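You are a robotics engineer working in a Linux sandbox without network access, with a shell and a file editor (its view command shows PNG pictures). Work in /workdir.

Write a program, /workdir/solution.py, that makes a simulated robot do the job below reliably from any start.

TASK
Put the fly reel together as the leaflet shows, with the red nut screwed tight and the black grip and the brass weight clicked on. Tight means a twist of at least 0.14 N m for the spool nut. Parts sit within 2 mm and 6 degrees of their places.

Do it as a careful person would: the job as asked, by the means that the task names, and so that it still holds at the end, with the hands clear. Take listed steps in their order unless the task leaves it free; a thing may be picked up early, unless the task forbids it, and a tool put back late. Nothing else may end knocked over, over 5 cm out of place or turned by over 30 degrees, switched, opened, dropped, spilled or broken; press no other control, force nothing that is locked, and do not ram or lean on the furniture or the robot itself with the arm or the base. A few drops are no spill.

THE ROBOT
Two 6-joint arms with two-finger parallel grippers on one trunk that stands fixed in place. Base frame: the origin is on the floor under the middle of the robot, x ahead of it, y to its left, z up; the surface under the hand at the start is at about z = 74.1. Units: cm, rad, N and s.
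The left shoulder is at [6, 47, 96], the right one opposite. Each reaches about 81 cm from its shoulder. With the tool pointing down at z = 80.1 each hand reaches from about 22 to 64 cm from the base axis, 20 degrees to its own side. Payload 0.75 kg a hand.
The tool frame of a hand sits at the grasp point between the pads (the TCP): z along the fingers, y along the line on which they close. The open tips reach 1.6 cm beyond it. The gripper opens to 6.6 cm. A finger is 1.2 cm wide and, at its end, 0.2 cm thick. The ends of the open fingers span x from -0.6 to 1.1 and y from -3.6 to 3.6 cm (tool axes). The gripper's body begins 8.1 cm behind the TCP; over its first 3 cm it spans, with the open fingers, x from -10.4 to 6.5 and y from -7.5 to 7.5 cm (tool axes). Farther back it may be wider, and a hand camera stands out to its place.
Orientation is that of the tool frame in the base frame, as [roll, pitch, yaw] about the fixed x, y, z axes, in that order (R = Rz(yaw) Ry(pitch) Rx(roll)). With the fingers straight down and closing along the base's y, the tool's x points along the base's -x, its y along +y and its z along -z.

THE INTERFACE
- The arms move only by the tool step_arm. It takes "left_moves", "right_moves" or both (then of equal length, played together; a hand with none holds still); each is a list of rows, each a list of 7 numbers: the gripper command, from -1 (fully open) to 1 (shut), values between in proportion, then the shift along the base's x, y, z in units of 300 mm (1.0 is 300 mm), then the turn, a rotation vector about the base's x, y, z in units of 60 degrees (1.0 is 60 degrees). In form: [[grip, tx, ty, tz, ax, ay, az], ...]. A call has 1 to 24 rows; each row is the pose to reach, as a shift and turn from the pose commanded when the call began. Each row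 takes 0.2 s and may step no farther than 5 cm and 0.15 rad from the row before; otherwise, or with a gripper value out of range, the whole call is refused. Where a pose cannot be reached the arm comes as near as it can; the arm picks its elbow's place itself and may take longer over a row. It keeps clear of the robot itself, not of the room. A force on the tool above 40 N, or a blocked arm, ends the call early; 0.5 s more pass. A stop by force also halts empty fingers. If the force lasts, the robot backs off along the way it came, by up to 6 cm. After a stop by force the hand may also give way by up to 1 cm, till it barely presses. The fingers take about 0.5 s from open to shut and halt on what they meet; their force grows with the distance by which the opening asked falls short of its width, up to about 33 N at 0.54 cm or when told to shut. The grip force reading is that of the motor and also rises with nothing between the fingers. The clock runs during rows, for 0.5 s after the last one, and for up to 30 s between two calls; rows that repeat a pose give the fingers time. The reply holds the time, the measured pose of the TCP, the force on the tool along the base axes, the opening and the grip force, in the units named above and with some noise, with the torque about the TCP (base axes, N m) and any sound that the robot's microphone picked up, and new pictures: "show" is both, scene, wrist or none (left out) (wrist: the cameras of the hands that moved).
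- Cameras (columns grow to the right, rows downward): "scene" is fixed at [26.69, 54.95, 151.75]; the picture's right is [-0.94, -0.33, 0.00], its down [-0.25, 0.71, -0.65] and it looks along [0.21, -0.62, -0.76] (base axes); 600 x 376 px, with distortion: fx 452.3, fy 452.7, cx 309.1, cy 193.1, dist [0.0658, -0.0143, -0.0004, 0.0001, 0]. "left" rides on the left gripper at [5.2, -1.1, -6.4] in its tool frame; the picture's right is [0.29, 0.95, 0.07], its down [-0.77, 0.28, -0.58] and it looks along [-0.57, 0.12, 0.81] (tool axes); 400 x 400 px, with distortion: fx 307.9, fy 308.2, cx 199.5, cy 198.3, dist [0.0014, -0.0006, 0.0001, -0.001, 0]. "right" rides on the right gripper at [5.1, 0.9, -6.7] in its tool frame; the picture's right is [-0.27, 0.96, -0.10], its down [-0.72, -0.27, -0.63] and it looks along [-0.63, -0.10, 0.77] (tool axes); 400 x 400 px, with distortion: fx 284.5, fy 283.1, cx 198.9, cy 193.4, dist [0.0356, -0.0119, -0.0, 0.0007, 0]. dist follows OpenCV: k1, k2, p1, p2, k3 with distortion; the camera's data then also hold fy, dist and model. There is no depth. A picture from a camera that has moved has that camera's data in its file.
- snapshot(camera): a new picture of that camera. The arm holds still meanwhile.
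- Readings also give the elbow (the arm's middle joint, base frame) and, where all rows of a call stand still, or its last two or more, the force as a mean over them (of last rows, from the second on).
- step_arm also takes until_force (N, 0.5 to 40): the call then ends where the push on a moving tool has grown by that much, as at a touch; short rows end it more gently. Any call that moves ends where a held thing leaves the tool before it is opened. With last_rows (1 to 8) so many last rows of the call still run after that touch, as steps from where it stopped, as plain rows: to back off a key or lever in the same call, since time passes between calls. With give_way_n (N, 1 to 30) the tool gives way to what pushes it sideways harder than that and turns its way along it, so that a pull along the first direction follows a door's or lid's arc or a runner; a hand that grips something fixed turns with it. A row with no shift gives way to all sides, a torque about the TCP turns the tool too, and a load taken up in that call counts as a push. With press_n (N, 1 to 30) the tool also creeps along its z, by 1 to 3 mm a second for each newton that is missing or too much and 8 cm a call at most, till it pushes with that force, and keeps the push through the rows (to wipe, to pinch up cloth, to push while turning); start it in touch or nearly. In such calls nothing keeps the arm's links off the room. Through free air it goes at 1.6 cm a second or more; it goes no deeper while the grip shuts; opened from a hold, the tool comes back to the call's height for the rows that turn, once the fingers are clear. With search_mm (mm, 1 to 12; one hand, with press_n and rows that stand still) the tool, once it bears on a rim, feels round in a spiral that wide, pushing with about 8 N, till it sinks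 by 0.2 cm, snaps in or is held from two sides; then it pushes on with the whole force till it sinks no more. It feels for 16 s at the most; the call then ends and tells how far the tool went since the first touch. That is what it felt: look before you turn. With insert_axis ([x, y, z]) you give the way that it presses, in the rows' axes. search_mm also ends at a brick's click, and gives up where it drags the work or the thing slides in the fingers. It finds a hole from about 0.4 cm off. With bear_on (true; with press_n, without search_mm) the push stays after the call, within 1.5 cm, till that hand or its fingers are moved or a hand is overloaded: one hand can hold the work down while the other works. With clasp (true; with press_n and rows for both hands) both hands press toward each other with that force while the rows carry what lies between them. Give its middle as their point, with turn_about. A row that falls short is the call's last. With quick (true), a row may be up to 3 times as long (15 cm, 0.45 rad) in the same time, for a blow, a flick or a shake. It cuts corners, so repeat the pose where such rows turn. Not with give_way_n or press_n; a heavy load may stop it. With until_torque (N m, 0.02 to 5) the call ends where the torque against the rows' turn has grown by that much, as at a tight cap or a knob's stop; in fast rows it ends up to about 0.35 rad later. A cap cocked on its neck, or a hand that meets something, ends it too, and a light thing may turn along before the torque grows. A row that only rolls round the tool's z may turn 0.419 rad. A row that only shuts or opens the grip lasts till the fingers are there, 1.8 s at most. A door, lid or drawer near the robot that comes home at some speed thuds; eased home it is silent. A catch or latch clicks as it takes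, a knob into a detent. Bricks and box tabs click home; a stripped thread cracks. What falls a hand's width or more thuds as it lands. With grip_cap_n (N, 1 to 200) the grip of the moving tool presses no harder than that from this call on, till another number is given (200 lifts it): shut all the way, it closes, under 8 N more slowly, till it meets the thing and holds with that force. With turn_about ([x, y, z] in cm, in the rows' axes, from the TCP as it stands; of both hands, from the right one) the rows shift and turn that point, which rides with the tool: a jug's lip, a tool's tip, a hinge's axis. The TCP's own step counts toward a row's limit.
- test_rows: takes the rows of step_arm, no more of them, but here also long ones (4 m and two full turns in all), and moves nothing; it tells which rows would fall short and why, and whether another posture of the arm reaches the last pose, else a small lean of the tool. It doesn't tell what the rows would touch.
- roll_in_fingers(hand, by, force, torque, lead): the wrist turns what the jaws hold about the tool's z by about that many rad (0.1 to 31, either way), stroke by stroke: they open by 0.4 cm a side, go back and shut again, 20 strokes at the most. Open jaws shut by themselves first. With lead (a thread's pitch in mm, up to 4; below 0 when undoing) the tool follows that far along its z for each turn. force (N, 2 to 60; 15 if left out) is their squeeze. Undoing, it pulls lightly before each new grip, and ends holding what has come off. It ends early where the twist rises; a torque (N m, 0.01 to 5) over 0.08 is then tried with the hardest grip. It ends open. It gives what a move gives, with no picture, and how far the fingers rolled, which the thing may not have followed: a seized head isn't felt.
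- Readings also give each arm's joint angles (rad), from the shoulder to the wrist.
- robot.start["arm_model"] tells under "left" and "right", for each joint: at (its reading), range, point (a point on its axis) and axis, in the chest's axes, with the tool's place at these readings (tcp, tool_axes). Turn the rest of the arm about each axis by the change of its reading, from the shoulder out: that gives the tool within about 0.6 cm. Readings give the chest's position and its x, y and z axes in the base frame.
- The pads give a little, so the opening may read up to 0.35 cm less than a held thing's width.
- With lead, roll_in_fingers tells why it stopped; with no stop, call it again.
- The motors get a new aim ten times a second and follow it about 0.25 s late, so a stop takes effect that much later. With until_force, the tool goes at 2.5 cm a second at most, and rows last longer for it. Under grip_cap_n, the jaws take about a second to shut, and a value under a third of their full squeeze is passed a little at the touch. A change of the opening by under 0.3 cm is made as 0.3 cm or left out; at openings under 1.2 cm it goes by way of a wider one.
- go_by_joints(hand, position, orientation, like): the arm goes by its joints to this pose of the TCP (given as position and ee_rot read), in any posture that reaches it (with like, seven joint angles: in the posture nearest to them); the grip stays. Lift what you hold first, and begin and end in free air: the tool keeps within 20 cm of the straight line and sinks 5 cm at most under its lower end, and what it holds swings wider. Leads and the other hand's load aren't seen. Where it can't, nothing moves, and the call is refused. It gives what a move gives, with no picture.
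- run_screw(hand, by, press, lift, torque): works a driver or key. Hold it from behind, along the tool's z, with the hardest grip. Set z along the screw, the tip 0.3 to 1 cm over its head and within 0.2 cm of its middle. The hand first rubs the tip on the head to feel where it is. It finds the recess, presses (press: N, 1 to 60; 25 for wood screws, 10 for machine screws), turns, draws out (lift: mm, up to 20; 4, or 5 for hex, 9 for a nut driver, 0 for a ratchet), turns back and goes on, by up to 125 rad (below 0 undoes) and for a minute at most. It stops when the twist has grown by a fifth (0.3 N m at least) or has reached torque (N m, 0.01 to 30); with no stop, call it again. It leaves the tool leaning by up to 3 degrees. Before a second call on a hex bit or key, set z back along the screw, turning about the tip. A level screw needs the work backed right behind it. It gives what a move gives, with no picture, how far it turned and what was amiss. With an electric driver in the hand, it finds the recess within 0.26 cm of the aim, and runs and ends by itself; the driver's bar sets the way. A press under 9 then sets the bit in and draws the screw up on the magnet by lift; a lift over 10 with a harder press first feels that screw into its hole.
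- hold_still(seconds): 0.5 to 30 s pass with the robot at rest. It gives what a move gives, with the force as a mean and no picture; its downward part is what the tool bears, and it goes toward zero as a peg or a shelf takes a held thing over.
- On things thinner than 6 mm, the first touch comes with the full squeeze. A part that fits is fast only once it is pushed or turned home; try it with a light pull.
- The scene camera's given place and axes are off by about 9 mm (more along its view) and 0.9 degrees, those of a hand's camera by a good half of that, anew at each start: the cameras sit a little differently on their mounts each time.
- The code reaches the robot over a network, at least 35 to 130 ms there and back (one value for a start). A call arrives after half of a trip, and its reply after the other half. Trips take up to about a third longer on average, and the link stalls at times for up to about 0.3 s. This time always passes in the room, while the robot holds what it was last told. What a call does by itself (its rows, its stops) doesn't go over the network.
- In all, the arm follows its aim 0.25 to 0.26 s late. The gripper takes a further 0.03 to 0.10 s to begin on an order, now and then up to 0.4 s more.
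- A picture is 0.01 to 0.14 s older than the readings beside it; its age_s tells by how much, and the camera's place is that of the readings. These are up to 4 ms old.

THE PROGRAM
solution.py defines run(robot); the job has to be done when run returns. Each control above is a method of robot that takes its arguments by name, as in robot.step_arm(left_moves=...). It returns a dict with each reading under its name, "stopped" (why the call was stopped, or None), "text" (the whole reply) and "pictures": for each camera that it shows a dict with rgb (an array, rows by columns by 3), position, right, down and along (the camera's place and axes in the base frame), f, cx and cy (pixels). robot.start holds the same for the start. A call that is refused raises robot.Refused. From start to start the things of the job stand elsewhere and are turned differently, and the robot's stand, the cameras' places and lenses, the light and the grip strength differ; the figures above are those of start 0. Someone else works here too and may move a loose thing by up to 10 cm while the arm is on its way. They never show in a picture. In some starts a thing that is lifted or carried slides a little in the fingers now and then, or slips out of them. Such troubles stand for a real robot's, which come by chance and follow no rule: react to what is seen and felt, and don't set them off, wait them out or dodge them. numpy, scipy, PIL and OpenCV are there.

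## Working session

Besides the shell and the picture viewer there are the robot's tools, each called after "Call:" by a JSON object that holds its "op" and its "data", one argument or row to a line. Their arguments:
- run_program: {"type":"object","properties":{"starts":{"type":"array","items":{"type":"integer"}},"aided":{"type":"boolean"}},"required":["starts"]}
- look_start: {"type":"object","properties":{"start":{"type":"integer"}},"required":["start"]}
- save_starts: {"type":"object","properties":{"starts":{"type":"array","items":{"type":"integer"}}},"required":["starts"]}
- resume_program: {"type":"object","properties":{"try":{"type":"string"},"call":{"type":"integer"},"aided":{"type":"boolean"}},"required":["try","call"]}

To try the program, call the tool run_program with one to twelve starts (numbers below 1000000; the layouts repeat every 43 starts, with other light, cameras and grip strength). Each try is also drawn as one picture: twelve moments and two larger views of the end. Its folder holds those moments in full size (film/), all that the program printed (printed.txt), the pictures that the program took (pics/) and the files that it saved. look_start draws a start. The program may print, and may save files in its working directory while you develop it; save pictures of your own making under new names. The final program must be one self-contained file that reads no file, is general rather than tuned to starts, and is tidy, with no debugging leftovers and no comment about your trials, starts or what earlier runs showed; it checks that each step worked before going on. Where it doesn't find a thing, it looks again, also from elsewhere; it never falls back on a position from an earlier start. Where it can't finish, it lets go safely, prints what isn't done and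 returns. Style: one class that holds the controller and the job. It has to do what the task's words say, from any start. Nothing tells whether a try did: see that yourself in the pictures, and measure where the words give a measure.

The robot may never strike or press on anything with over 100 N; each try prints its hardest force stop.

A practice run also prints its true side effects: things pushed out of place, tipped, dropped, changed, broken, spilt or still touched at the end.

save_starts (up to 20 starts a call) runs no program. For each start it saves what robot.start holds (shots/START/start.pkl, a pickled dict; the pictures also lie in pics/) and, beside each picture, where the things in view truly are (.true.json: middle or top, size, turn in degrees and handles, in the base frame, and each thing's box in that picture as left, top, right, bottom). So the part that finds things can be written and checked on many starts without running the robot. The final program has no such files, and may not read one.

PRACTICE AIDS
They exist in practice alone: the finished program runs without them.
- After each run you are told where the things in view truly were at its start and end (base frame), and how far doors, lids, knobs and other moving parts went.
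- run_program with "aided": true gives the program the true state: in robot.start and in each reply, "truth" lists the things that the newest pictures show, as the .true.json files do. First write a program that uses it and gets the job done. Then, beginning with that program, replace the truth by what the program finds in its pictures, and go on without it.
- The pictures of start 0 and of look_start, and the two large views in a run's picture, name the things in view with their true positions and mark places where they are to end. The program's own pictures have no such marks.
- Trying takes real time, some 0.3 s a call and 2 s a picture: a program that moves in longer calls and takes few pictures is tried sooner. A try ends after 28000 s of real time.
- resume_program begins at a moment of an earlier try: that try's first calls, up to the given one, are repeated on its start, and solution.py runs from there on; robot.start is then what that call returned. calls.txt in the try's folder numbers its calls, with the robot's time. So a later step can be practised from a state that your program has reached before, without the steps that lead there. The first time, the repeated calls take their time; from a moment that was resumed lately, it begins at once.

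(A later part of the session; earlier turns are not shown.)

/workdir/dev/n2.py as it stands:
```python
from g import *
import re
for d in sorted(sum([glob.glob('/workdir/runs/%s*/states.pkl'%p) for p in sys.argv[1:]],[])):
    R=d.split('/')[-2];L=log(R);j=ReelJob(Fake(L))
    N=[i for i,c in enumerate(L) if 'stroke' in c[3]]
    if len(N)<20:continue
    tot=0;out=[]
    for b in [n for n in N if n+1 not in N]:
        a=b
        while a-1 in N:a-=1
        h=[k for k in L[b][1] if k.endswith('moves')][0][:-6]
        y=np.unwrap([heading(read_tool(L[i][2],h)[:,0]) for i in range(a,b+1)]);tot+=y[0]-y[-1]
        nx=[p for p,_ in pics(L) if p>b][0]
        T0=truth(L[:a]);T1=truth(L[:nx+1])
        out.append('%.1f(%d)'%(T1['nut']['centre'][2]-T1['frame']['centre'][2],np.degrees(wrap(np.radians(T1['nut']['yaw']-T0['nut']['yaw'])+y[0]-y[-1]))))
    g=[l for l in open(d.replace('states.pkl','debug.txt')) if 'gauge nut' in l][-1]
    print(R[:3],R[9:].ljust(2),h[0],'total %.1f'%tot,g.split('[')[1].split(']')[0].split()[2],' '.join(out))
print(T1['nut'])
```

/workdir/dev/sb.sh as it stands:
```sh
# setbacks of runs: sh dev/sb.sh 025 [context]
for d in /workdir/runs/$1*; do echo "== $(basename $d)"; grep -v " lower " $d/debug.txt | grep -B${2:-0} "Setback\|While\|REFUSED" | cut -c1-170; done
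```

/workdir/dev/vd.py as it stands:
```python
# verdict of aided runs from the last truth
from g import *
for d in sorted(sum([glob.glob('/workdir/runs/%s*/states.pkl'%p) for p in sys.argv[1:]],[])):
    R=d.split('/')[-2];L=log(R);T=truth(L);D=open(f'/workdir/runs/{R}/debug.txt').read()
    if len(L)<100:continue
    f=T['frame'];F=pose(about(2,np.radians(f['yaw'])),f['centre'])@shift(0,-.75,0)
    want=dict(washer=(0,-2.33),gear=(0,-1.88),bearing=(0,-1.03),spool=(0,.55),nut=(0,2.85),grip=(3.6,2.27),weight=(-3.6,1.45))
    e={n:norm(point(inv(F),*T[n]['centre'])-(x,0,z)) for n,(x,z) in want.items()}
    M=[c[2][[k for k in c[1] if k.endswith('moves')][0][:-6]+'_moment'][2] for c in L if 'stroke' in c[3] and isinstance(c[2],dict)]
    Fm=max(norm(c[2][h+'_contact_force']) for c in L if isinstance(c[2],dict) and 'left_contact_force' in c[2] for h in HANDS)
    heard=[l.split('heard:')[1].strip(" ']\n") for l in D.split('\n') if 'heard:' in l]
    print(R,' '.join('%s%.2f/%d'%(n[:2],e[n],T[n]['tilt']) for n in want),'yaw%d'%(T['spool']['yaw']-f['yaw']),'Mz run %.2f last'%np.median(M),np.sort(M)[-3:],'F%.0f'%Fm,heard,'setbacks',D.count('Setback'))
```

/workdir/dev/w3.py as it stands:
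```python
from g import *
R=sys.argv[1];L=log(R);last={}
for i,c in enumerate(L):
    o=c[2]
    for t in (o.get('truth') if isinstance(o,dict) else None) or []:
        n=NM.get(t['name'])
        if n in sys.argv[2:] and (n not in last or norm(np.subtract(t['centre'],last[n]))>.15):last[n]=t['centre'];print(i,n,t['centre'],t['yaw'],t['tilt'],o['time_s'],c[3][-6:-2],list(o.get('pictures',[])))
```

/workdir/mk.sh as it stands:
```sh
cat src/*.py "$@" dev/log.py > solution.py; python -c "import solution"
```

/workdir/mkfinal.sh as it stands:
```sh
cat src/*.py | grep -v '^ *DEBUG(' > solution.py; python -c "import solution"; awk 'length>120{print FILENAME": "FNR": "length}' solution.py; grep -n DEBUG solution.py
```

```bash
cd /workdir && sh mk.sh; grep -n -B6 -A25 "held thing left" runs/041_start877/debug.txt | cut -c1-180 | head -60
```

```text
104-127 move gear 4.87 left [48.55 16.33 77.22] [ 0.53  0.31 -0.79] [ 43.46 -10.82  75.55] [ 0.31 -0.53 -0.79]
105-128 track gear 0.73 [1.] [-0.2  -0.24  0.  ] | TRUE gear [ 0.26 -0.52 -0.01] tilt 0/0
106-129 track gear 0.69 [1. 1.] [-0.  0.  0.] | TRUE gear [ 0.25 -0.52 -0.01] tilt 0/0
107-130 track gear 0.60 [1. 1.] [-0.01  0.   -0.  ] | TRUE gear [ 0.25 -0.52 -0.01] tilt 0/0
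108-130 pick [-0.02 -0.11  0.01]
109-131 grasp gear 3.58 25.10
110:   # 132 ['stopped in row 5 (left hand): the held thing left the tool; the commanded pose is now the measured one']
111:Setback: the left arm stopped (stopped in row 5 (left hand): the held thing left the tool; the commanded pose is now the measured one).
112-138 track frame 0.80 [1. 1.] [ 0.    0.   -0.01] | TRUE frame [ 0.27 -0.34 -0.17] tilt 0/0 dyaw 0
113-141 locate gear 0.84 | TRUE gear [ 0.48 -0.3   0.  ] tilt 0/0
114-141 plan gear inf left [47.96 16.6  76.88] [ 0.62  0.   -0.79] [ 48.94 -22.72  76.57] [-0.61 -0.   -0.79]
115-141 move gear 5.08 left [48.47 16.31 77.23] [ 0.53  0.31 -0.79] [ 43.46 -10.82  75.55] [ 0.31 -0.53 -0.79]
116-142 track gear 0.72 [1.] [-0.15 -0.2   0.  ] | TRUE gear [ 0.32 -0.51  0.  ] tilt 0/0
117-143 track gear 0.69 [1. 1.] [-0.01  0.01  0.  ] | TRUE gear [ 0.31 -0.5   0.  ] tilt 0/0
118-144 track gear 0.62 [1. 1.] [-0.03  0.   -0.  ] | TRUE gear [ 0.28 -0.5   0.  ] tilt 0/0
119-144 pick [-0.04  0.01 -0.03]
120-145 grasp gear 3.56 24.80
121-147 inspect gear [0.71 0.61 0.05 0.57] [-0.01 -0.    0.  ] [-0.01 -0.02  0.01] | TRUE gear [ 0.   -0.08  0.01] tilt 0/0
122-149 lower 1.61 [ 0.13 -0.06  0.19] [  9.8 -12.5  -1.1]
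123-150 lower 1.41 [ 0.12 -0.12  0.4 ] [ 4.9 -6.4  2.7]
124-151 lower 1.21 [ 0.16 -0.16  0.59] [-6.6 10.4  6. ]
125-152 lower 1.60 [0.07 0.04 0.23] [ 0.1  1.5 -1.1]
126-153 lower 1.40 [ 0.12 -0.14  0.42] [-11.7  16.4   8.5]
127-159 locate gear 0.84 | TRUE gear [ 0.12 -0.27 -0.1 ] tilt 0/0
128-159 plan gear 2.55 right [ 44.09 -11.93  75.73] [ 0.   -0.01 -1.  ] [ 48.   -22.99  77.01] [ 0. -0. -1.]
129-161 track gear 0.83 [1.] [ 0.2  -0.06  0.  ] | TRUE gear [ 0.31 -0.33 -0.1 ] tilt 0/0
130-162 track gear 0.79 [1. 1.] [-0.03 -0.04  0.  ] | TRUE gear [ 0.29 -0.37 -0.1 ] tilt 0/0
131-163 track gear 0.73 [1. 1.] [-0. -0.  0.] | TRUE gear [ 0.28 -0.37 -0.1 ] tilt 0/0
132-165 pick [0.03 0.02 0.12]
133-166 grasp gear 3.56 25.10
134-168 inspect gear [0.73 0.59 0.5  0.57] [ 0.09 -0.    0.03] [0.06 0.01 0.  ] | TRUE gear [ 0.23 -0.21 -0.17] tilt 0/0
135-168 track frame 0.85 [0.55] [ 0.01 -0.01 -0.  ] | TRUE frame [ 0.29 -0.34 -0.17] tilt 0/0 dyaw 0
136-169 inspect gear [0.66 0.56 0.45 0.49] [ 0.01 -0.   -0.02] [0.05 0.   0.  ] | TRUE gear [ 0.26 -0.25 -0.13] tilt 0/1
```

Call:
{"op": "run_program", "data": {
  "starts": [877,920,925,910,917,930,446,442,885,941],
  "aided": true
}}

```text
start 877: the program ran to its end; ended at 1455 s after 705 calls; force stops 0; side effects: none; picture: runs/042_start877/film.png
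truly, at the start (base frame, cm): reel frame middle [51.9, -0.3, 77.3], turned -79.0 degrees; cork washer middle [54.4, 19.9, 76.0], turned 87.0 degrees; click gear middle [48.6, 16.9, 76.1], turned 115.0 degrees; ball bearing middle [60.6, 3.2, 74.9], turned 140.0 degrees; line spool middle [58.9, -14.3, 76.4], turned -79.0 degrees; spool nut middle [63.5, -1.0, 75.0], turned 113.0 degrees; crank grip middle [36.3, -2.2, 74.9], turned -110.0 degrees; counterweight middle [63.7, -19.3, 74.9], turned -99.0 degrees; washer rest middle [48.6, 16.9, 75.1], turned -65.0 degrees; rubber work mat middle [50.7, -0.6, 74.2], turned -79.0 degrees
truly, at the end (base frame, cm): reel frame middle [45.1, -15.0, 77.3], turned -86.0 degrees; cork washer middle [44.3, -15.1, 74.9], turned -2.0 degrees; click gear middle [44.4, -15.1, 75.4], turned 36.0 degrees; ball bearing middle [44.4, -15.1, 76.2], turned 91.0 degrees; line spool middle [44.4, -15.2, 77.8], turned -86.0 degrees; crank grip middle [44.6, -18.7, 79.5], turned -157.0 degrees; washer rest middle [48.6, 16.9, 75.1], turned -65.0 degrees
The reel is put together.
cpu 139 calls 705

start 920: the program ran to its end; ended at 1447 s after 748 calls; force stops 0; side effects: none; picture: runs/042_start920/film.png
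truly, at the start (base frame, cm): reel frame middle [51.9, -0.3, 77.6], turned -79.0 degrees; cork washer middle [54.4, 19.9, 76.4], turned 87.0 degrees; click gear middle [48.6, 16.8, 76.5], turned 115.0 degrees; ball bearing middle [60.6, 3.2, 75.3], turned 140.0 degrees; line spool middle [58.9, -14.3, 76.8], turned -79.0 degrees; spool nut middle [63.5, -1.0, 75.4], turned 113.0 degrees; crank grip middle [36.3, -2.2, 75.2], turned -110.0 degrees; counterweight middle [63.7, -19.3, 75.3], turned -99.0 degrees; rubber work mat middle [50.7, -0.6, 74.6], turned -79.0 degrees; washer rest middle [48.6, 16.8, 75.5], turned -65.0 degrees; fly reel leaflet middle [80.7, -5.5, 87.7], turned -84.0 degrees
truly, at the end (base frame, cm): reel frame middle [49.2, -22.4, 77.6], turned -85.0 degrees; cork washer middle [48.4, -22.4, 75.3], turned 22.0 degrees; click gear middle [48.4, -22.4, 75.7], turned 33.0 degrees; ball bearing middle [48.4, -22.5, 76.6], turned 153.0 degrees; line spool middle [48.5, -22.4, 78.2], turned -85.0 degrees; spool nut middle [48.4, -22.4, 80.5], turned 92.0 degrees; crank grip middle [48.8, -26.0, 79.9], turned -68.0 degrees; counterweight middle [48.1, -18.8, 79.1], turned -110.0 degrees; washer rest middle [48.6, 16.9, 75.5], turned -65.0 degrees
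The reel is put together.
cpu 151 calls 748

start 925: the program ran to its end; ended at 1182 s after 554 calls; force stops 0; side effects: none; picture: runs/042_start925/film.png
truly, at the start (base frame, cm): reel frame middle [47.6, 3.2, 77.4], turned -88.0 degrees; cork washer middle [41.5, 23.9, 76.2], turned 87.0 degrees; click gear middle [47.5, 21.8, 76.2], turned 66.0 degrees; ball bearing middle [29.9, 3.0, 74.8], turned 176.0 degrees; line spool middle [51.6, -17.8, 76.6], turned 139.0 degrees; spool nut middle [51.9, 12.3, 75.2], turned -148.0 degrees; crank grip middle [51.2, -28.3, 75.0], turned -106.0 degrees; counterweight middle [61.6, 1.9, 74.8], turned 170.0 degrees; washer rest middle [47.5, 21.8, 75.2], turned 69.0 degrees; rubber work mat middle [46.4, 3.2, 74.3], turned -88.0 degrees
truly, at the end (base frame, cm): reel frame middle [40.0, 7.2, 77.4], turned -96.0 degrees; line spool middle [39.3, 7.3, 77.9], turned -97.0 degrees; spool nut middle [39.3, 7.3, 80.2], turned -158.0 degrees; crank grip middle [38.9, 3.8, 79.6], turned -132.0 degrees; counterweight middle [39.7, 10.9, 78.8], turned -176.0 degrees; washer rest middle [47.5, 21.8, 75.2], turned 69.0 degrees
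The reel is put together.
cpu 152 calls 554

start 910: the program ran to its end; ended at 1210 s after 598 calls; force stops 0; side effects: none; picture: runs/042_start910/film.png
truly, at the start (base frame, cm): reel frame middle [43.4, 6.6, 76.4], turned -78.0 degrees; cork washer middle [32.1, 21.9, 75.1], turned -88.0 degrees; click gear middle [38.4, 22.5, 75.2], turned -73.0 degrees; ball bearing middle [34.4, 15.2, 74.0], turned -155.0 degrees; line spool middle [52.2, -14.8, 75.5], turned 93.0 degrees; spool nut middle [61.8, -2.2, 73.8], turned 176.0 degrees; crank grip middle [29.5, 13.2, 74.3], turned -7.0 degrees; counterweight middle [29.1, -9.5, 73.7], turned -177.0 degrees; washer rest middle [38.6, 22.1, 74.2], turned 92.0 degrees; rubber work mat middle [42.2, 6.4, 73.3], turned -78.0 degrees
truly, at the end (base frame, cm): reel frame middle [37.3, 4.9, 76.4], turned -81.0 degrees; line spool middle [36.6, 4.9, 76.9], turned -81.0 degrees; spool nut middle [36.6, 4.8, 79.2], turned -133.0 degrees; crank grip middle [37.1, 1.3, 78.7], turned -102.0 degrees; counterweight middle [36.1, 8.4, 77.8], turned -109.0 degrees; washer rest middle [38.6, 22.1, 74.2], turned 92.0 degrees; rubber work mat middle [42.2, 6.4, 73.3], turned -78.0 degrees
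The reel is put together.
cpu 150 calls 598

start 917: the program ran to its end; ended at 503 s after 205 calls; force stops 0; side effects: none; picture: runs/042_start917/film.png
truly, at the start (base frame, cm): reel frame middle [46.0, 11.5, 77.4], turned -97.0 degrees; cork washer middle [40.3, 27.8, 76.2], turned -106.0 degrees; click gear middle [46.8, 28.9, 76.2], turned -84.0 degrees; ball bearing middle [63.9, 8.5, 74.8], turned 175.0 degrees; line spool middle [45.8, -7.1, 76.6], turned -166.0 degrees; spool nut middle [43.0, -23.2, 74.9], turned -41.0 degrees; crank grip middle [31.1, -10.0, 75.3], turned 89.0 degrees; counterweight middle [34.5, -7.2, 75.1], turned 35.0 degrees; washer rest middle [47.1, 28.7, 75.2], turned 97.0 degrees; rubber work mat middle [44.8, 11.6, 74.3], turned -97.0 degrees
truly, at the end (base frame, cm): reel frame middle [38.0, 5.2, 77.4], turned -99.0 degrees; cork washer middle [37.3, 5.3, 75.1], turned -106.0 degrees; click gear middle [37.3, 5.3, 75.5], turned -77.0 degrees; ball bearing middle [68.7, 4.0, 74.8], turned 171.0 degrees; line spool middle [45.8, -7.1, 76.6], turned -166.0 degrees; spool nut middle [43.0, -23.2, 74.9], turned -41.0 degrees; crank grip middle [31.4, -10.0, 75.3], turned 13.0 degrees; counterweight middle [34.5, -7.2, 75.1], turned 35.0 degrees; washer rest middle [47.1, 28.7, 75.2], turned 97.0 degrees; camp lantern middle [55.4, -71.4, 97.6], turned -43.0 degrees; rubber work mat middle [44.8, 11.6, 74.3], turned -97.0 degrees
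Not done: bearing, spool, nut, grip, weight
cpu 81 calls 205

start 930: the program ran to its end; ended at 1241 s after 607 calls; force stops 0; side effects: none; picture: runs/042_start930/film.png
truly, at the start (base frame, cm): reel frame middle [49.3, 1.9, 78.2], turned -96.0 degrees; cork washer middle [44.8, 23.9, 76.9], turned 68.0 degrees; click gear middle [51.4, 22.9, 77.0], turned 69.0 degrees; ball bearing middle [61.0, 3.7, 75.8], turned -28.0 degrees; line spool middle [49.3, -17.9, 77.3], turned 54.0 degrees; spool nut middle [36.3, 11.3, 75.9], turned -79.0 degrees; crank grip middle [35.7, -19.4, 76.1], turned -146.0 degrees; counterweight middle [66.3, -9.1, 75.5], turned -103.0 degrees; rubber work mat middle [48.0, 2.0, 75.1], turned -96.0 degrees; washer rest middle [51.1, 23.4, 76.0], turned 86.0 degrees
truly, at the end (base frame, cm): reel frame middle [40.2, -8.0, 78.2], turned -104.0 degrees; ball bearing middle [39.5, -7.9, 77.1], turned -37.0 degrees; line spool middle [39.5, -7.9, 78.7], turned -103.0 degrees; spool nut middle [39.5, -7.8, 81.0], turned 91.0 degrees; crank grip middle [38.7, -11.3, 80.5], turned 155.0 degrees; counterweight middle [40.3, -4.3, 79.6], turned -3.0 degrees; washer rest middle [51.1, 23.4, 76.0], turned 86.0 degrees
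The reel is put together.
cpu 147 calls 607

start 446: the program ran to its end; ended at 1316 s after 647 calls; force stops 0; side effects: none; picture: runs/042_start446/film.png
truly, at the start (base frame, cm): reel frame middle [46.0, 3.6, 77.4], turned -87.0 degrees; cork washer middle [35.3, 21.2, 76.2], turned -90.0 degrees; click gear middle [42.1, 20.5, 76.2], turned -94.0 degrees; ball bearing middle [32.7, -5.7, 75.1], turned -34.0 degrees; line spool middle [47.7, -24.7, 76.5], turned -116.0 degrees; spool nut middle [32.6, -9.3, 75.2], turned -128.0 degrees; crank grip middle [54.8, 0.8, 75.3], turned 166.0 degrees; counterweight middle [57.3, -11.8, 75.1], turned 45.0 degrees; washer rest middle [41.9, 20.6, 75.2], turned 83.0 degrees; rubber work mat middle [44.8, 3.5, 74.3], turned -87.0 degrees
truly, at the end (base frame, cm): reel frame middle [37.7, 6.1, 77.4], turned -96.0 degrees; line spool middle [37.0, 6.2, 77.9], turned -96.0 degrees; spool nut middle [37.0, 6.2, 80.2], turned -28.0 degrees; crank grip middle [36.6, 2.7, 79.7], turned -108.0 degrees; counterweight middle [37.3, 9.8, 78.9], turned 59.0 degrees; washer rest middle [41.9, 20.6, 75.2], turned 83.0 degrees
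The reel is put together.
cpu 157 calls 647

start 442: the program ran to its end; ended at 1120 s after 550 calls; force stops 0; side effects: none; picture: runs/042_start442/film.png
truly, at the start (base frame, cm): reel frame middle [44.9, -16.5, 76.5], turned -78.0 degrees; cork washer middle [33.1, 3.8, 75.3], turned -115.0 degrees; click gear middle [39.7, 4.2, 75.3], turned 81.0 degrees; ball bearing middle [44.5, 17.1, 73.9], turned 71.0 degrees; line spool middle [54.9, -33.5, 75.7], turned 88.0 degrees; spool nut middle [35.1, -16.9, 74.3], turned 147.0 degrees; crank grip middle [31.2, -13.5, 74.4], turned 1.0 degrees; counterweight middle [46.7, -42.0, 74.2], turned -178.0 degrees; washer rest middle [39.7, 4.2, 74.3], turned 92.0 degrees; rubber work mat middle [43.7, -16.8, 73.4], turned -78.0 degrees
truly, at the end (base frame, cm): reel frame middle [45.8, -16.6, 76.5], turned -91.0 degrees; ball bearing middle [45.0, -16.6, 75.5], turned 61.0 degrees; line spool middle [45.0, -16.6, 77.1], turned -91.0 degrees; spool nut middle [45.0, -16.6, 79.3], turned -70.0 degrees; crank grip middle [44.9, -20.2, 78.8], turned -23.0 degrees; counterweight middle [45.1, -13.0, 78.0], turned 176.0 degrees; rubber work mat middle [43.7, -16.8, 73.4], turned -78.0 degrees
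The reel is put together.
cpu 140 calls 550

start 885: the program ran to its end; ended at 1083 s after 528 calls; force stops 0; side effects: none; picture: runs/042_start885/film.png
truly, at the start (base frame, cm): reel frame middle [46.1, 4.9, 77.3], turned -89.0 degrees; cork washer middle [49.9, 23.1, 76.0], turned 81.0 degrees; click gear middle [43.7, 23.3, 76.1], turned -108.0 degrees; ball bearing middle [57.5, 3.4, 74.9], turned -173.0 degrees; line spool middle [38.8, -20.7, 76.4], turned 24.0 degrees; spool nut middle [56.9, -18.2, 75.0], turned 53.0 degrees; crank grip middle [32.5, 1.8, 75.2], turned -85.0 degrees; counterweight middle [32.3, 7.8, 74.9], turned 51.0 degrees; washer rest middle [43.8, 22.8, 75.1], turned -87.0 degrees; rubber work mat middle [44.8, 4.9, 74.2], turned -89.0 degrees
truly, at the end (base frame, cm): reel frame middle [42.5, 10.6, 77.3], turned -108.0 degrees; line spool middle [41.8, 10.8, 77.8], turned -108.0 degrees; spool nut middle [41.8, 10.8, 80.1], turned 52.0 degrees; crank grip middle [40.7, 7.4, 79.6], turned -115.0 degrees; counterweight middle [42.8, 14.2, 78.7], turned 94.0 degrees; washer rest middle [43.8, 22.8, 75.1], turned -87.0 degrees
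The reel is put together.
cpu 116 calls 528

start 941: the program ran to its end; ended at 1178 s after 583 calls; force stops 0; side effects: none; picture: runs/042_start941/film.png
truly, at the start (base frame, cm): reel frame middle [48.6, 6.6, 77.3], turned -81.0 degrees; cork washer middle [37.6, 23.4, 76.1], turned -95.0 degrees; click gear middle [44.6, 24.1, 76.2], turned 91.0 degrees; ball bearing middle [36.7, 31.7, 75.0], turned -164.0 degrees; line spool middle [52.5, -18.1, 76.5], turned -87.0 degrees; spool nut middle [60.5, -7.2, 75.1], turned 6.0 degrees; crank grip middle [34.0, 19.8, 75.3], turned 14.0 degrees; counterweight middle [46.7, -31.0, 74.7], turned 66.0 degrees; washer rest middle [44.6, 24.1, 75.2], turned 95.0 degrees; rubber work mat middle [47.4, 6.4, 74.3], turned -81.0 degrees
truly, at the end (base frame, cm): reel frame middle [41.3, 7.6, 77.3], turned -104.0 degrees; line spool middle [40.6, 7.8, 77.9], turned -104.0 degrees; spool nut middle [40.6, 7.8, 80.2], turned 13.0 degrees; crank grip middle [39.7, 4.3, 79.6], turned -157.0 degrees; counterweight middle [41.4, 11.3, 78.8], turned 38.0 degrees; washer rest middle [44.6, 24.1, 75.2], turned 95.0 degrees; rubber work mat middle [47.4, 6.4, 74.3], turned -81.0 degrees
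The reel is put together.
cpu 145 calls 583
```

```bash
cd /workdir && sh mkfinal.sh; sed -n '/===== bearing/,$p' runs/042_start917/debug.txt | cut -c1-200 | head -30; sh dev/sb.sh 042 | cut -c1-200; cd dev; python w3.py 042_start917 bearing; python vd.py 042; python n2.py 042
```

```text
141 ===== bearing t 325.50 cpu 53.17
143 locate bearing 0.65 | TRUE bearing [-0.11  0.4  -0.22] tilt 0/0
143 plan bearing inf left [63.51  8.9  75.93] [ 0.  0. -1.] [37.51  5.6  78.04] [ 0.  0. -1.]
143 move bearing 3.83 left [63.29  9.19 75.82] [ 0.53 -0.31 -0.79] [50.41 18.84 76.22] [ 0.16 -0.59 -0.79]
144 track bearing 0.15 [1.] [0.92 0.41 0.  ] | TRUE bearing [-3.99  5.32 -0.22] tilt 0/0
Setback: the bearing is not where it was.
148 track frame 0.82 [0.99 1.  ] [-0.    0.01  0.06] | TRUE frame [-0.03  0.3  -0.15] tilt 0/0 dyaw 0
151 locate bearing 0.01 | TRUE bearing [-4.48  6.2   0.55] tilt 0/0
170 leaflet 138 167
170 mat 0.43
170 rest 0.60
170 spool [[0.71, 0.78, 45.82, -6.75, 76.36, 1.0]]
170 | TRUE spool [ 0.02  0.35 -0.24] tilt 1/0 dyaw 1
170 nut [[0.64, 0.54, 43.32, -22.96, 74.86, 1.0], [0.48, 0.54, 43.32, -22.96, 74.86, 1.0]]
170 | TRUE nut [ 0.32  0.24 -0.04] tilt 0/0
170 weight [[0.73, 0.75, 34.61, -6.97, 74.76, 1.0], [0.54, 0.75, 34.61, -6.97, 74.8, 1.0]]
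170 | TRUE weight [ 0.11  0.23 -0.34] tilt 0/0
170 bearing [[0.62, 0.51, 68.57, 4.61, 74.63, 1.0], [0.47, 0.45, 68.03, 4.47, 75.12, 1.0]]
170 | TRUE bearing [-0.13  0.61 -0.17] tilt 0/0
170 grip [[0.63, 0.59, 31.45, -9.78, 75.05, 0.07], [0.57, 0.58, 31.42, -9.78, 75.09, 0.07], [0.49, 0.17, 66.52, 4.7, 75.71, 0.07]]
170 | TRUE grip [ 0.05  0.22 -0.25] tilt 86/85
174 locate bearing 0.66 | TRUE bearing [-0.08  0.49 -0.24] tilt 0/0
174 plan bearing inf left [68.34  4.49 75.91] [ 0.  0. -1.] [37.51  5.61 78.1 ] [ 0.  0. -1.]
174 move bearing inf left [67.52  4.49 75.34] [ 0.7   0.   -0.72] [50.42 16.5  75.63] [-0.7  -0.   -0.72]
Setback: no hand can get at the bearing.
178 track frame 0.79 [0.99 0.99] [ 0.   -0.02 -0.03] | TRUE frame [-0.03  0.28 -0.18] tilt 0/0 dyaw 0
181 locate bearing 0.60 | TRUE bearing [ 0.17  0.23 -0.53] tilt 0/0
181 plan bearing inf left [68.59  4.23 75.62] [ 0.  0. -1.] [37.51  5.6  78.07] [ 0.  0. -1.]
181 move bearing inf left [67.77  4.23 75.06] [ 0.7   0.   -0.72] [50.42 16.5  75.63] [-0.7  -0.   -0.72]
Setback: no hand can get at the bearing.
== 042_start442
== 042_start446
Setback: the weight is not where it was.
== 042_start877
== 042_start885
== 042_start910
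== 042_start917
Setback: the bearing is not where it was.
--
Setback: no hand can get at the bearing.
--
Setback: no hand can get at the bearing.
--
Setback: no hand can get at the bearing.
--
Setback: no hand can get at the bearing.
--
Setback: no hand can get at the bearing.
== 042_start920
Setback: the gear is not where it was.
== 042_start925
Setback: the bearing is not where it was.
== 042_start930
== 042_start941
0 bearing [63.9, 8.5, 74.8] 175.0 0 0.0 [] ['scene', 'right', 'left']
144 bearing [68.7, 4.0, 74.8] 171.0 0 338.1 ['fetch', 'move', 'pick', 'travel'] ['left']
042_start442 wa0.06/0 ge0.06/0 be0.06/0 sp0.07/0 nu0.07/0 gr0.09/0 we0.05/0 yaw0 Mz run 0.09 last [0.38 0.38 0.4 ] F36 ['snap', 'snap'] setbacks 0
042_start446 wa0.06/0 ge0.05/0 be0.06/0 sp0.07/0 nu0.07/0 gr0.11/0 we0.07/0 yaw0 Mz run 0.10 last [0.26 0.36 0.39] F29 ['snap', 'snap'] setbacks 1
042_start877 wa0.10/0 ge0.07/0 be0.10/0 sp0.16/0 nu0.08/0 gr0.09/0 we0.15/0 yaw0 Mz run 0.09 last [0.38 0.39 0.41] F31 ['snap', 'snap'] setbacks 0
042_start885 wa0.08/0 ge0.04/0 be0.08/1 sp0.06/1 nu0.06/0 gr0.04/1 we0.12/1 yaw0 Mz run 0.06 last [0.25 0.3  0.39] F30 ['snap', 'snap'] setbacks 0
042_start910 wa0.08/0 ge0.13/0 be0.08/1 sp0.13/1 nu0.07/0 gr0.08/1 we0.13/1 yaw0 Mz run 0.06 last [0.3  0.32 0.38] F31 ['snap', 'snap'] setbacks 0
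042_start917 wa0.05/0 ge0.05/0 be31.51/0 sp15.13/0 nu29.58/0 gr13.62/85 we16.84/0 yaw-67 Mz run nan last [] F28 [] setbacks 6
042_start920 wa0.09/0 ge0.09/0 be0.07/1 sp0.09/1 nu0.10/0 gr0.07/1 we0.10/1 yaw0 Mz run 0.13 last [0.3  0.3  0.34] F33 ['snap', 'snap'] setbacks 1
042_start925 wa0.09/0 ge0.06/0 be0.09/0 sp0.07/0 nu0.07/0 gr0.13/0 we0.10/0 yaw-1 Mz run 0.07 last [0.3  0.36 0.39] F32 ['snap', 'snap'] setbacks 1
042_start930 wa0.08/0 ge0.04/0 be0.11/2 sp0.10/2 nu0.06/0 gr0.10/2 we0.07/2 yaw1 Mz run 0.06 last [0.26 0.27 0.28] F31 ['snap', 'snap'] setbacks 0
042_start941 wa0.04/0 ge0.42/0 be0.04/0 sp0.06/0 nu0.06/0 gr0.03/0 we0.07/0 yaw0 Mz run 0.07 last [0.33 0.39 0.46] F32 ['snap', 'snap'] setbacks 0
042 442 r total 37.9 -0.03 3.4(0) 3.3(1) 3.2(3) 3.1(-9) 3.0(3) 3.0(-11) 2.9(-4) 2.8(9) 2.8(5)
042 446 l total 39.0 -0.01 3.3(0) 3.3(7) 3.2(12) 3.1(-1) 3.0(0) 3.0(10) 2.9(-5) 2.8(23) 2.8(19)
042 877 r total 39.1 0.02 3.3(8) 3.2(7) 3.2(3) 3.1(10) 3.0(0) 2.9(6) 2.8(-1) 2.8(4) 2.8(23)
042 885 l total 38.5 0.01 3.3(6) 3.2(-1) 3.2(1) 3.1(0) 3.0(-2) 2.9(2) 2.8(0) 2.8(1) 2.8(18)
042 910 l total 38.1 -0. 3.3(6) 3.2(0) 3.1(-9) 3.1(0) 3.0(3) 2.9(-8) 2.8(1) 2.8(2) 2.8(24)
042 920 r total 38.0 -0.01 3.4(0) 3.3(0) 3.2(1) 3.1(0) 3.1(0) 3.0(1) 2.9(0) 2.9(0) 2.9(6)
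042 925 l total 37.9 0.03 3.3(0) 3.2(0) 3.2(0) 3.1(0) 3.0(0) 2.9(0) 2.8(0) 2.8(0) 2.8(4)
042 930 r total 39.2 -0.1 3.3(0) 3.2(20) 3.1(0) 3.1(7) 3.0(1) 2.9(1) 2.8(14) 2.8(17) 2.8(19)
042 941 l total 38.9 0.02 3.4(0) 3.3(0) 3.2(0) 3.1(0) 3.1(0) 3.0(0) 2.9(5) 2.9(15) 2.9(20)
{'name': 'spool nut', 'centre': [40.5, 7.9, 80.2], 'size': [2.7, 2.7, 1.4], 'yaw': 12.0, 'tilt': 0, 'foot_top_z': [79.5, 80.9]}
numpy/_core/fromnumeric.py:3860: RuntimeWarning: Mean of empty slice.
  return _methods._mean(a, axis=axis, dtype=dtype,
numpy/_core/_methods.py:144: RuntimeWarning: invalid value encountered in scalar divide
  ret = ret.dtype.type(ret / rcount)
```

```bash
cd /workdir/dev; python w3.py 042_start941 gear frame | cut -c1-170 | tail -32; cat vd.py
```

```text
55 frame [40.9, 8.3, 78.1] -81.0 1 172.1 ['move', 'set_down', 'lower', 'line'] []
56 frame [40.8, 8.4, 77.6] -81.0 0 173.2 ['move', 'set_down', 'lower', 'line'] []
58 frame [40.9, 8.2, 77.5] -81.0 1 175.4 ['move', 'set_down', 'lower', 'line'] []
60 frame [41.0, 8.2, 77.3] -81.0 0 178.0 ['move', 'set_down', 'lower', 'line'] []
109 gear [44.5, 24.3, 80.1] 91.0 0 261.3 ['put_on', 'fetch', 'pick', 'line'] []
110 gear [40.4, 8.4, 83.5] 91.0 0 263.4 ['fit', 'put_on', 'fetch', 'travel'] ['left']
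111 gear [40.5, 7.9, 81.5] 91.0 1 265.2 ['put_on', 'thread', 'line_up', 'line'] ['left']
112 gear [40.3, 8.3, 80.6] 91.0 1 266.4 ['put_on', 'thread', 'line_up', 'line'] []
113 gear [40.4, 8.1, 80.3] 91.0 1 267.6 ['put_on', 'thread', 'lower', 'line'] []
114 gear [40.4, 8.2, 79.9] 92.0 1 268.6 ['put_on', 'thread', 'lower', 'line'] []
115 gear [40.4, 8.2, 79.6] 92.0 1 269.6 ['put_on', 'thread', 'lower', 'line'] []
116 gear [40.4, 8.0, 79.5] 91.0 1 270.7 ['put_on', 'thread', 'lower', 'line'] []
117 gear [40.4, 8.0, 79.2] 92.0 1 271.9 ['put_on', 'thread', 'lower', 'line'] []
118 gear [40.4, 8.0, 78.9] 92.0 1 272.9 ['put_on', 'thread', 'lower', 'line'] []
119 frame [41.2, 8.1, 77.3] -80.0 0 274.1 ['put_on', 'thread', 'lower', 'line'] []
119 gear [40.5, 8.0, 78.7] 92.0 1 274.1 ['put_on', 'thread', 'lower', 'line'] []
120 gear [40.3, 8.1, 78.1] 92.0 1 275.3 ['put_on', 'thread', 'lower', 'line'] []
121 gear [40.4, 8.1, 77.9] 91.0 1 276.1 ['put_on', 'thread', 'lower', 'line'] []
123 gear [40.4, 8.0, 77.4] 92.0 1 278.4 ['put_on', 'thread', 'lower', 'line'] []
124 gear [40.4, 8.0, 77.1] 91.0 1 279.3 ['put_on', 'thread', 'lower', 'line'] []
125 gear [40.5, 7.9, 77.0] 91.0 1 280.3 ['put_on', 'thread', 'lower', 'line'] []
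126 gear [40.3, 8.1, 76.4] 91.0 1 281.5 ['put_on', 'thread', 'lower', 'line'] []
127 gear [40.3, 8.1, 76.1] 91.0 1 282.3 ['put_on', 'thread', 'lower', 'line'] []
129 gear [40.4, 8.1, 75.6] 91.0 1 284.5 ['put_on', 'thread', 'lower', 'line'] []
195 gear [40.4, 8.1, 75.4] 91.0 0 409.7 ['fit', 'push_home', 'press', 'line'] []
270 frame [41.0, 8.1, 77.3] -79.0 0 548.9 ['put_on', 'start_nut', 'lower', 'line'] []
284 frame [40.9, 8.3, 77.7] -80.0 1 571.5 ['put_on', 'start_nut', 'caught', 'line'] ['left']
285 frame [41.0, 8.2, 77.3] -80.0 0 572.9 ['put_on', 'start_nut', 'caught', 'line'] []
333 frame [40.8, 8.2, 77.3] -81.0 0 663.3 ['attempt', 'fit', 'tighten', 'grasp'] []
374 frame [41.0, 8.1, 77.3] -82.0 0 734.5 ['attempt', 'fit', 'tighten', 'grasp'] []
427 frame [41.0, 7.8, 77.3] -102.0 0 823.1 ['fit', 'tighten', 'stroke', 'twist'] []
434 frame [41.2, 7.7, 77.3] -103.0 0 834.2 ['attempt', 'fit', 'tighten', 'grasp'] []
# verdict of aided runs from the last truth
from g import *
for d in sorted(sum([glob.glob('/workdir/runs/%s*/states.pkl'%p) for p in sys.argv[1:]],[])):
    R=d.split('/')[-2];L=log(R);T=truth(L);D=open(f'/workdir/runs/{R}/debug.txt').read()
    if len(L)<100:continue
    f=T['frame'];F=pose(about(2,np.radians(f['yaw'])),f['centre'])@shift(0,-.75,0)
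    want=dict(washer=(0,-2.33),gear=(0,-1.88),bearing=(0,-1.03),spool=(0,.55),nut=(0,2.85),grip=(3.6,2.27),weight=(-3.6,1.45))
    e={n:norm(point(inv(F),*T[n]['centre'])-(x,0,z)) for n,(x,z) in want.items()}
    M=[c[2][[k for k in c[1] if k.endswith('moves')][0][:-6]+'_moment'][2] for c in L if 'stroke' in c[3] and isinstance(c[2],dict)]
    Fm=max(norm(c[2][h+'_contact_force']) for c in L if isinstance(c[2],dict) and 'left_contact_force' in c[2] for h in HANDS)
    heard=[l.split('heard:')[1].strip(" ']\n") for l in D.split('\n') if 'heard:' in l]
    print(R,' '.join('%s%.2f/%d'%(n[:2],e[n],T[n]['tilt']) for n in want),'yaw%d'%(T['spool']['yaw']-f['yaw']),'Mz run %.2f last'%np.median(M),np.sort(M)[-3:],'F%.0f'%Fm,heard,'setbacks',D.count('Setback'))
```

```bash
cd /workdir && cp -r src old/src_042 && rm -f runs/02[0-9]_*/log.pkl && sh mk.sh
```

```text
(no output)
```

Call:
{"op": "run_program", "data": {
  "starts": [2021,2022,2024,2025,2026,2027,2029,2030,2032,2035],
  "aided": true
}}

```text
start 2021: the program ran to its end; ended at 1138 s after 564 calls; force stops 0; side effects: none; picture: runs/043_start2021/film.png
truly, at the start (base frame, cm): reel frame middle [44.9, 1.4, 78.0], turned -84.0 degrees; cork washer middle [35.3, 19.2, 76.8], turned 86.0 degrees; click gear middle [42.1, 19.8, 76.8], turned -71.0 degrees; ball bearing middle [44.4, 25.9, 75.7], turned -127.0 degrees; line spool middle [53.2, -19.7, 77.2], turned 49.0 degrees; spool nut middle [56.0, -7.2, 75.8], turned 98.0 degrees; crank grip middle [39.0, -25.0, 75.9], turned -121.0 degrees; counterweight middle [34.7, -24.5, 75.7], turned 35.0 degrees; washer rest middle [41.7, 20.2, 75.8], turned 96.0 degrees; rubber work mat middle [43.6, 1.3, 74.9], turned -84.0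 degrees; fly reel leaflet middle [71.4, 11.0, 88.0], turned -90.0 degrees
truly, at the end (base frame, cm): reel frame middle [37.7, -7.7, 78.0], turned -94.0 degrees; ball bearing middle [37.0, -7.7, 77.0], turned -138.0 degrees; line spool middle [36.9, -7.7, 78.5], turned -95.0 degrees; spool nut middle [37.0, -7.7, 80.8], turned 35.0 degrees; crank grip middle [36.6, -11.3, 80.3], turned -16.0 degrees; counterweight middle [37.2, -4.1, 79.4], turned 80.0 degrees; washer rest middle [41.7, 20.2, 75.8], turned 96.0 degrees
The reel is put together.
cpu 121 calls 564

start 2022: the program ran to its end; ended at 1244 s after 606 calls; force stops 0; side effects: none; picture: runs/043_start2022/film.png
truly, at the start (base frame, cm): reel frame middle [35.5, -6.8, 77.0], turned -87.0 degrees; cork washer middle [27.0, 12.1, 75.8], turned 55.0 degrees; click gear middle [33.9, 10.4, 75.9], turned 78.0 degrees; line spool middle [43.8, -31.0, 76.2], turned -57.0 degrees; spool nut middle [34.6, -33.3, 74.8], turned -160.0 degrees; crank grip middle [30.7, 5.6, 75.0], turned 164.0 degrees; washer rest middle [33.5, 10.5, 74.9], turned 76.0 degrees; rubber work mat middle [34.2, -6.9, 74.0], turned -87.0 degrees; fly reel leaflet middle [68.3, -15.0, 87.1], turned -96.0 degrees
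truly, at the end (base frame, cm): reel frame middle [35.5, -7.2, 77.0], turned -99.0 degrees; line spool middle [34.8, -7.1, 77.6], turned -99.0 degrees; spool nut middle [34.8, -7.1, 79.9], turned -15.0 degrees; crank grip middle [34.2, -10.7, 79.3], turned 142.0 degrees; counterweight middle [35.4, -3.6, 78.5], turned -14.0 degrees; washer rest middle [33.5, 10.5, 74.9], turned 76.0 degrees; fly reel leaflet middle [68.3, -15.0, 87.1], turned -96.0 degrees; rubber work mat middle [34.2, -6.8, 74.0], turned -87.0 degrees
The reel is put together.
cpu 175 calls 606

start 2024: the program ran to its end; ended at 1232 s after 608 calls; force stops 0; side effects: none; picture: runs/043_start2024/film.png
truly, at the start (base frame, cm): reel frame middle [43.4, 8.3, 76.8], turned -93.0 degrees; cork washer middle [38.1, 29.3, 75.6], turned 72.0 degrees; click gear middle [44.3, 27.9, 75.6], turned 83.0 degrees; line spool middle [33.6, -25.9, 75.7], turned 112.0 degrees; spool nut middle [52.6, 10.6, 74.6], turned 3.0 degrees; crank grip middle [28.9, -12.5, 74.7], turned -118.0 degrees; counterweight middle [40.5, -8.5, 74.5], turned 117.0 degrees; washer rest middle [43.9, 28.0, 74.6], turned 79.0 degrees; rubber work mat middle [42.1, 8.4, 73.7], turned -93.0 degrees
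truly, at the end (base frame, cm): reel frame middle [42.6, 8.8, 76.8], turned -98.0 degrees; line spool middle [41.9, 8.9, 77.3], turned -98.0 degrees; spool nut middle [41.9, 8.9, 79.6], turned 36.0 degrees; crank grip middle [41.4, 5.3, 79.1], turned 120.0 degrees; counterweight middle [42.4, 12.5, 78.2], turned 97.0 degrees; washer rest middle [43.9, 28.0, 74.6], turned 79.0 degrees; rubber work mat middle [42.1, 8.4, 73.7], turned -93.0 degrees
The reel is put together.
cpu 149 calls 608

start 2025: the program ran to its end; ended at 1052 s after 508 calls; force stops 0; side effects: none; picture: runs/043_start2025/film.png
truly, at the start (base frame, cm): reel frame middle [45.2, -10.6, 77.3], turned -94.0 degrees; cork washer middle [37.0, 10.7, 76.0], turned -90.0 degrees; click gear middle [43.2, 8.7, 76.1], turned 75.0 degrees; ball bearing middle [46.1, 14.8, 74.9], turned 66.0 degrees; line spool middle [43.8, -30.6, 76.4], turned -124.0 degrees; spool nut middle [48.4, -22.3, 75.0], turned -151.0 degrees; crank grip middle [35.9, -9.8, 75.2], turned -102.0 degrees; counterweight middle [27.5, -18.4, 74.6], turned 45.0 degrees; washer rest middle [43.2, 8.7, 75.1], turned 72.0 degrees; rubber work mat middle [44.0, -10.5, 74.2], turned -94.0 degrees
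truly, at the end (base frame, cm): reel frame middle [45.4, -13.4, 77.3], turned -123.0 degrees; line spool middle [44.8, -13.0, 77.8], turned -121.0 degrees; spool nut middle [44.8, -13.0, 80.1], turned -151.0 degrees; crank grip middle [43.0, -16.0, 79.5], turned 164.0 degrees; counterweight middle [46.7, -9.9, 78.7], turned 46.0 degrees; rubber work mat middle [44.0, -10.5, 74.2], turned -94.0 degrees; washer rest middle [43.1, 8.5, 75.1], turned 73.0 degrees
The reel is put together.
cpu 122 calls 508

start 2026: the program ran to its end; ended at 1122 s after 548 calls; force stops 0; side effects: none; picture: runs/043_start2026/film.png
truly, at the start (base frame, cm): reel frame middle [41.2, -7.9, 77.8], turned -88.0 degrees; cork washer middle [32.6, 8.1, 76.6], turned -78.0 degrees; click gear middle [39.1, 8.9, 76.6], turned -85.0 degrees; ball bearing middle [35.2, 14.3, 75.5], turned -7.0 degrees; line spool middle [46.4, -24.4, 77.0], turned 32.0 degrees; spool nut middle [31.6, -7.9, 75.6], turned -52.0 degrees; crank grip middle [45.9, -33.5, 75.7], turned 83.0 degrees; counterweight middle [34.0, -33.8, 75.5], turned -147.0 degrees; washer rest middle [39.1, 8.9, 75.6], turned 95.0 degrees; rubber work mat middle [40.0, -7.9, 74.7], turned -88.0 degrees; fly reel leaflet middle [65.5, -7.7, 87.8], turned -91.0 degrees
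truly, at the end (base frame, cm): reel frame middle [44.0, -9.1, 77.8], turned -93.0 degrees; line spool middle [43.3, -9.0, 78.3], turned -93.0 degrees; spool nut middle [43.2, -9.0, 80.6], turned 87.0 degrees; crank grip middle [43.1, -12.6, 80.0], turned 81.0 degrees; counterweight middle [43.4, -5.4, 79.3], turned 172.0 degrees; washer rest middle [39.1, 8.9, 75.6], turned 95.0 degrees; rubber work mat middle [40.0, -7.9, 74.7], turned -88.0 degrees
The reel is put together.
cpu 121 calls 548

start 2027: the program ran to its end; ended at 1184 s after 599 calls; force stops 0; side effects: none; picture: runs/043_start2027/film.png
truly, at the start (base frame, cm): reel frame middle [47.4, 3.0, 77.2], turned -89.0 degrees; cork washer middle [40.0, 23.4, 76.0], turned -130.0 degrees; click gear middle [46.1, 20.6, 76.1], turned -109.0 degrees; ball bearing middle [36.3, 7.4, 74.9], turned -31.0 degrees; line spool middle [50.5, -18.9, 76.4], turned 171.0 degrees; spool nut middle [40.1, -28.8, 74.7], turned -6.0 degrees; crank grip middle [28.4, -12.7, 74.8], turned 8.0 degrees; counterweight middle [49.0, -4.7, 74.9], turned 165.0 degrees; rubber work mat middle [46.1, 2.9, 74.2], turned -89.0 degrees; washer rest middle [46.1, 20.6, 75.1], turned 66.0 degrees
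truly, at the end (base frame, cm): reel frame middle [39.2, -7.3, 77.2], turned -91.0 degrees; cork washer middle [38.5, -7.3, 74.9], turned -12.0 degrees; click gear middle [38.4, -7.2, 75.4], turned -137.0 degrees; ball bearing middle [38.5, -7.3, 76.2], turned -68.0 degrees; line spool middle [38.4, -7.3, 77.8], turned -92.0 degrees; spool nut middle [38.4, -7.2, 80.1], turned 130.0 degrees; crank grip middle [38.3, -10.8, 79.5], turned -48.0 degrees; counterweight middle [38.6, -3.6, 78.7], turned 98.0 degrees; washer rest middle [46.1, 20.6, 75.1], turned 66.0 degrees
The reel is put together.
cpu 126 calls 599

start 2029: the program ran to its end; ended at 1063 s after 538 calls; force stops 0; side effects: none; picture: runs/043_start2029/film.png
truly, at the start (base frame, cm): reel frame middle [43.7, -9.5, 77.7], turned -101.0 degrees; cork washer middle [41.8, 14.3, 76.5], turned -111.0 degrees; click gear middle [47.3, 10.8, 76.5], turned -116.0 degrees; ball bearing middle [39.4, 5.7, 75.4], turned -91.0 degrees; line spool middle [45.9, -31.3, 76.9], turned 28.0 degrees; spool nut middle [44.8, -23.4, 75.5], turned -57.0 degrees; crank grip middle [40.4, -25.1, 75.6], turned -168.0 degrees; counterweight middle [27.4, -29.4, 75.4], turned 54.0 degrees; rubber work mat middle [42.4, -9.3, 74.6], turned -101.0 degrees; washer rest middle [47.3, 10.8, 75.5], turned 60.0 degrees; fly reel leaflet middle [73.4, -14.1, 87.7], turned -95.0 degrees
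truly, at the end (base frame, cm): reel frame middle [36.5, -5.6, 77.7], turned -112.0 degrees; line spool middle [35.8, -5.3, 78.2], turned -112.0 degrees; spool nut middle [35.8, -5.3, 80.5], turned 165.0 degrees; crank grip middle [34.5, -8.6, 80.0], turned -178.0 degrees; washer rest middle [47.3, 10.8, 75.5], turned 60.0 degrees; rubber work mat middle [42.4, -9.3, 74.6], turned -101.0 degrees
The reel is put together.
cpu 119 calls 538

start 2030: the program ran to its end; ended at 1277 s after 625 calls; force stops 0; side effects: none; picture: runs/043_start2030/film.png
truly, at the start (base frame, cm): reel frame middle [37.5, -6.4, 76.3], turned -87.0 degrees; cork washer middle [30.6, 12.3, 75.1], turned -84.0 degrees; click gear middle [37.6, 11.1, 75.1], turned -113.0 degrees; ball bearing middle [24.7, 9.4, 74.0], turned 178.0 degrees; line spool middle [42.3, -24.4, 75.5], turned -112.0 degrees; spool nut middle [23.0, 4.0, 74.1], turned -131.0 degrees; crank grip middle [25.3, -29.5, 74.2], turned 43.0 degrees; washer rest middle [37.3, 10.8, 74.1], turned 77.0 degrees; rubber work mat middle [36.3, -6.5, 73.2], turned -87.0 degrees; fly reel leaflet middle [67.4, 1.2, 86.3], turned -82.0 degrees
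truly, at the end (base frame, cm): reel frame middle [38.3, -7.7, 76.3], turned -98.0 degrees; line spool middle [37.7, -7.6, 76.8], turned -98.0 degrees; spool nut middle [37.6, -7.6, 79.1], turned -140.0 degrees; crank grip middle [37.2, -11.2, 78.5], turned 118.0 degrees; counterweight middle [38.2, -4.0, 77.7], turned -24.0 degrees; washer rest middle [37.3, 10.8, 74.1], turned 77.0 degrees; rubber work mat middle [36.3, -6.5, 73.2], turned -87.0 degrees
The reel is put together.
cpu 175 calls 625

start 2032: the program ran to its end; ended at 1171 s after 564 calls; force stops 0; side effects: none; picture: runs/043_start2032/film.png
truly, at the start (base frame, cm): reel frame middle [37.4, 0.3, 77.2], turned -96.0 degrees; cork washer middle [32.6, 15.9, 76.0], turned -91.0 degrees; click gear middle [38.8, 17.9, 76.1], turned 107.0 degrees; ball bearing middle [27.6, -12.9, 74.9], turned -99.0 degrees; line spool middle [36.6, -28.5, 76.4], turned 25.0 degrees; spool nut middle [37.1, -14.5, 75.0], turned -19.0 degrees; crank grip middle [43.6, -14.1, 75.2], turned -173.0 degrees; counterweight middle [33.8, -40.1, 74.6], turned -126.0 degrees; washer rest middle [38.8, 17.9, 75.1], turned 108.0 degrees; rubber work mat middle [36.2, 0.4, 74.2], turned -96.0 degrees; fly reel leaflet middle [64.7, -16.8, 87.3], turned -94.0 degrees
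truly, at the end (base frame, cm): reel frame middle [31.3, 0.8, 77.2], turned -96.0 degrees; line spool middle [30.5, 0.9, 77.8], turned -96.0 degrees; spool nut middle [30.6, 0.9, 80.1], turned -129.0 degrees; crank grip middle [30.1, -2.7, 79.6], turned 82.0 degrees; counterweight middle [30.9, 4.5, 78.7], turned -67.0 degrees; washer rest middle [38.8, 17.9, 75.1], turned 108.0 degrees; fly reel leaflet middle [64.7, -16.8, 87.3], turned -94.0 degrees
The reel is put together.
cpu 145 calls 564

start 2035: the program ran to its end; ended at 461 s after 179 calls; force stops 0; side effects: none; picture: runs/043_start2035/film.png
truly, at the start (base frame, cm): reel frame middle [45.8, 1.5, 76.3], turned -97.0 degrees; cork washer middle [40.1, 17.9, 75.1], turned -106.0 degrees; click gear middle [46.6, 18.9, 75.1], turned -84.0 degrees; ball bearing middle [63.6, -1.5, 73.7], turned 175.0 degrees; line spool middle [45.5, -17.1, 75.5], turned -166.0 degrees; spool nut middle [42.8, -33.2, 73.8], turned -41.0 degrees; crank grip middle [30.8, -20.0, 74.2], turned 89.0 degrees; counterweight middle [34.3, -17.2, 74.0], turned 35.0 degrees; washer rest middle [46.9, 18.7, 74.1], turned 97.0 degrees; rubber work mat middle [44.5, 1.6, 73.2], turned -97.0 degrees
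truly, at the end (base frame, cm): reel frame middle [37.4, -5.8, 76.3], turned -97.0 degrees; cork washer middle [36.6, -5.7, 74.0], turned -18.0 degrees; click gear middle [36.6, -5.7, 74.4], turned -143.0 degrees; ball bearing middle [63.6, -1.5, 73.7], turned 175.0 degrees; line spool middle [45.5, -17.1, 75.5], turned -166.0 degrees; spool nut middle [42.8, -33.2, 73.8], turned -41.0 degrees; crank grip middle [31.1, -20.0, 74.2], turned 13.0 degrees; counterweight middle [34.3, -17.2, 74.0], turned 35.0 degrees; washer rest middle [46.9, 18.7, 74.1], turned 97.0 degrees
Not done: bearing, spool, nut, grip, weight
cpu 63 calls 179
```

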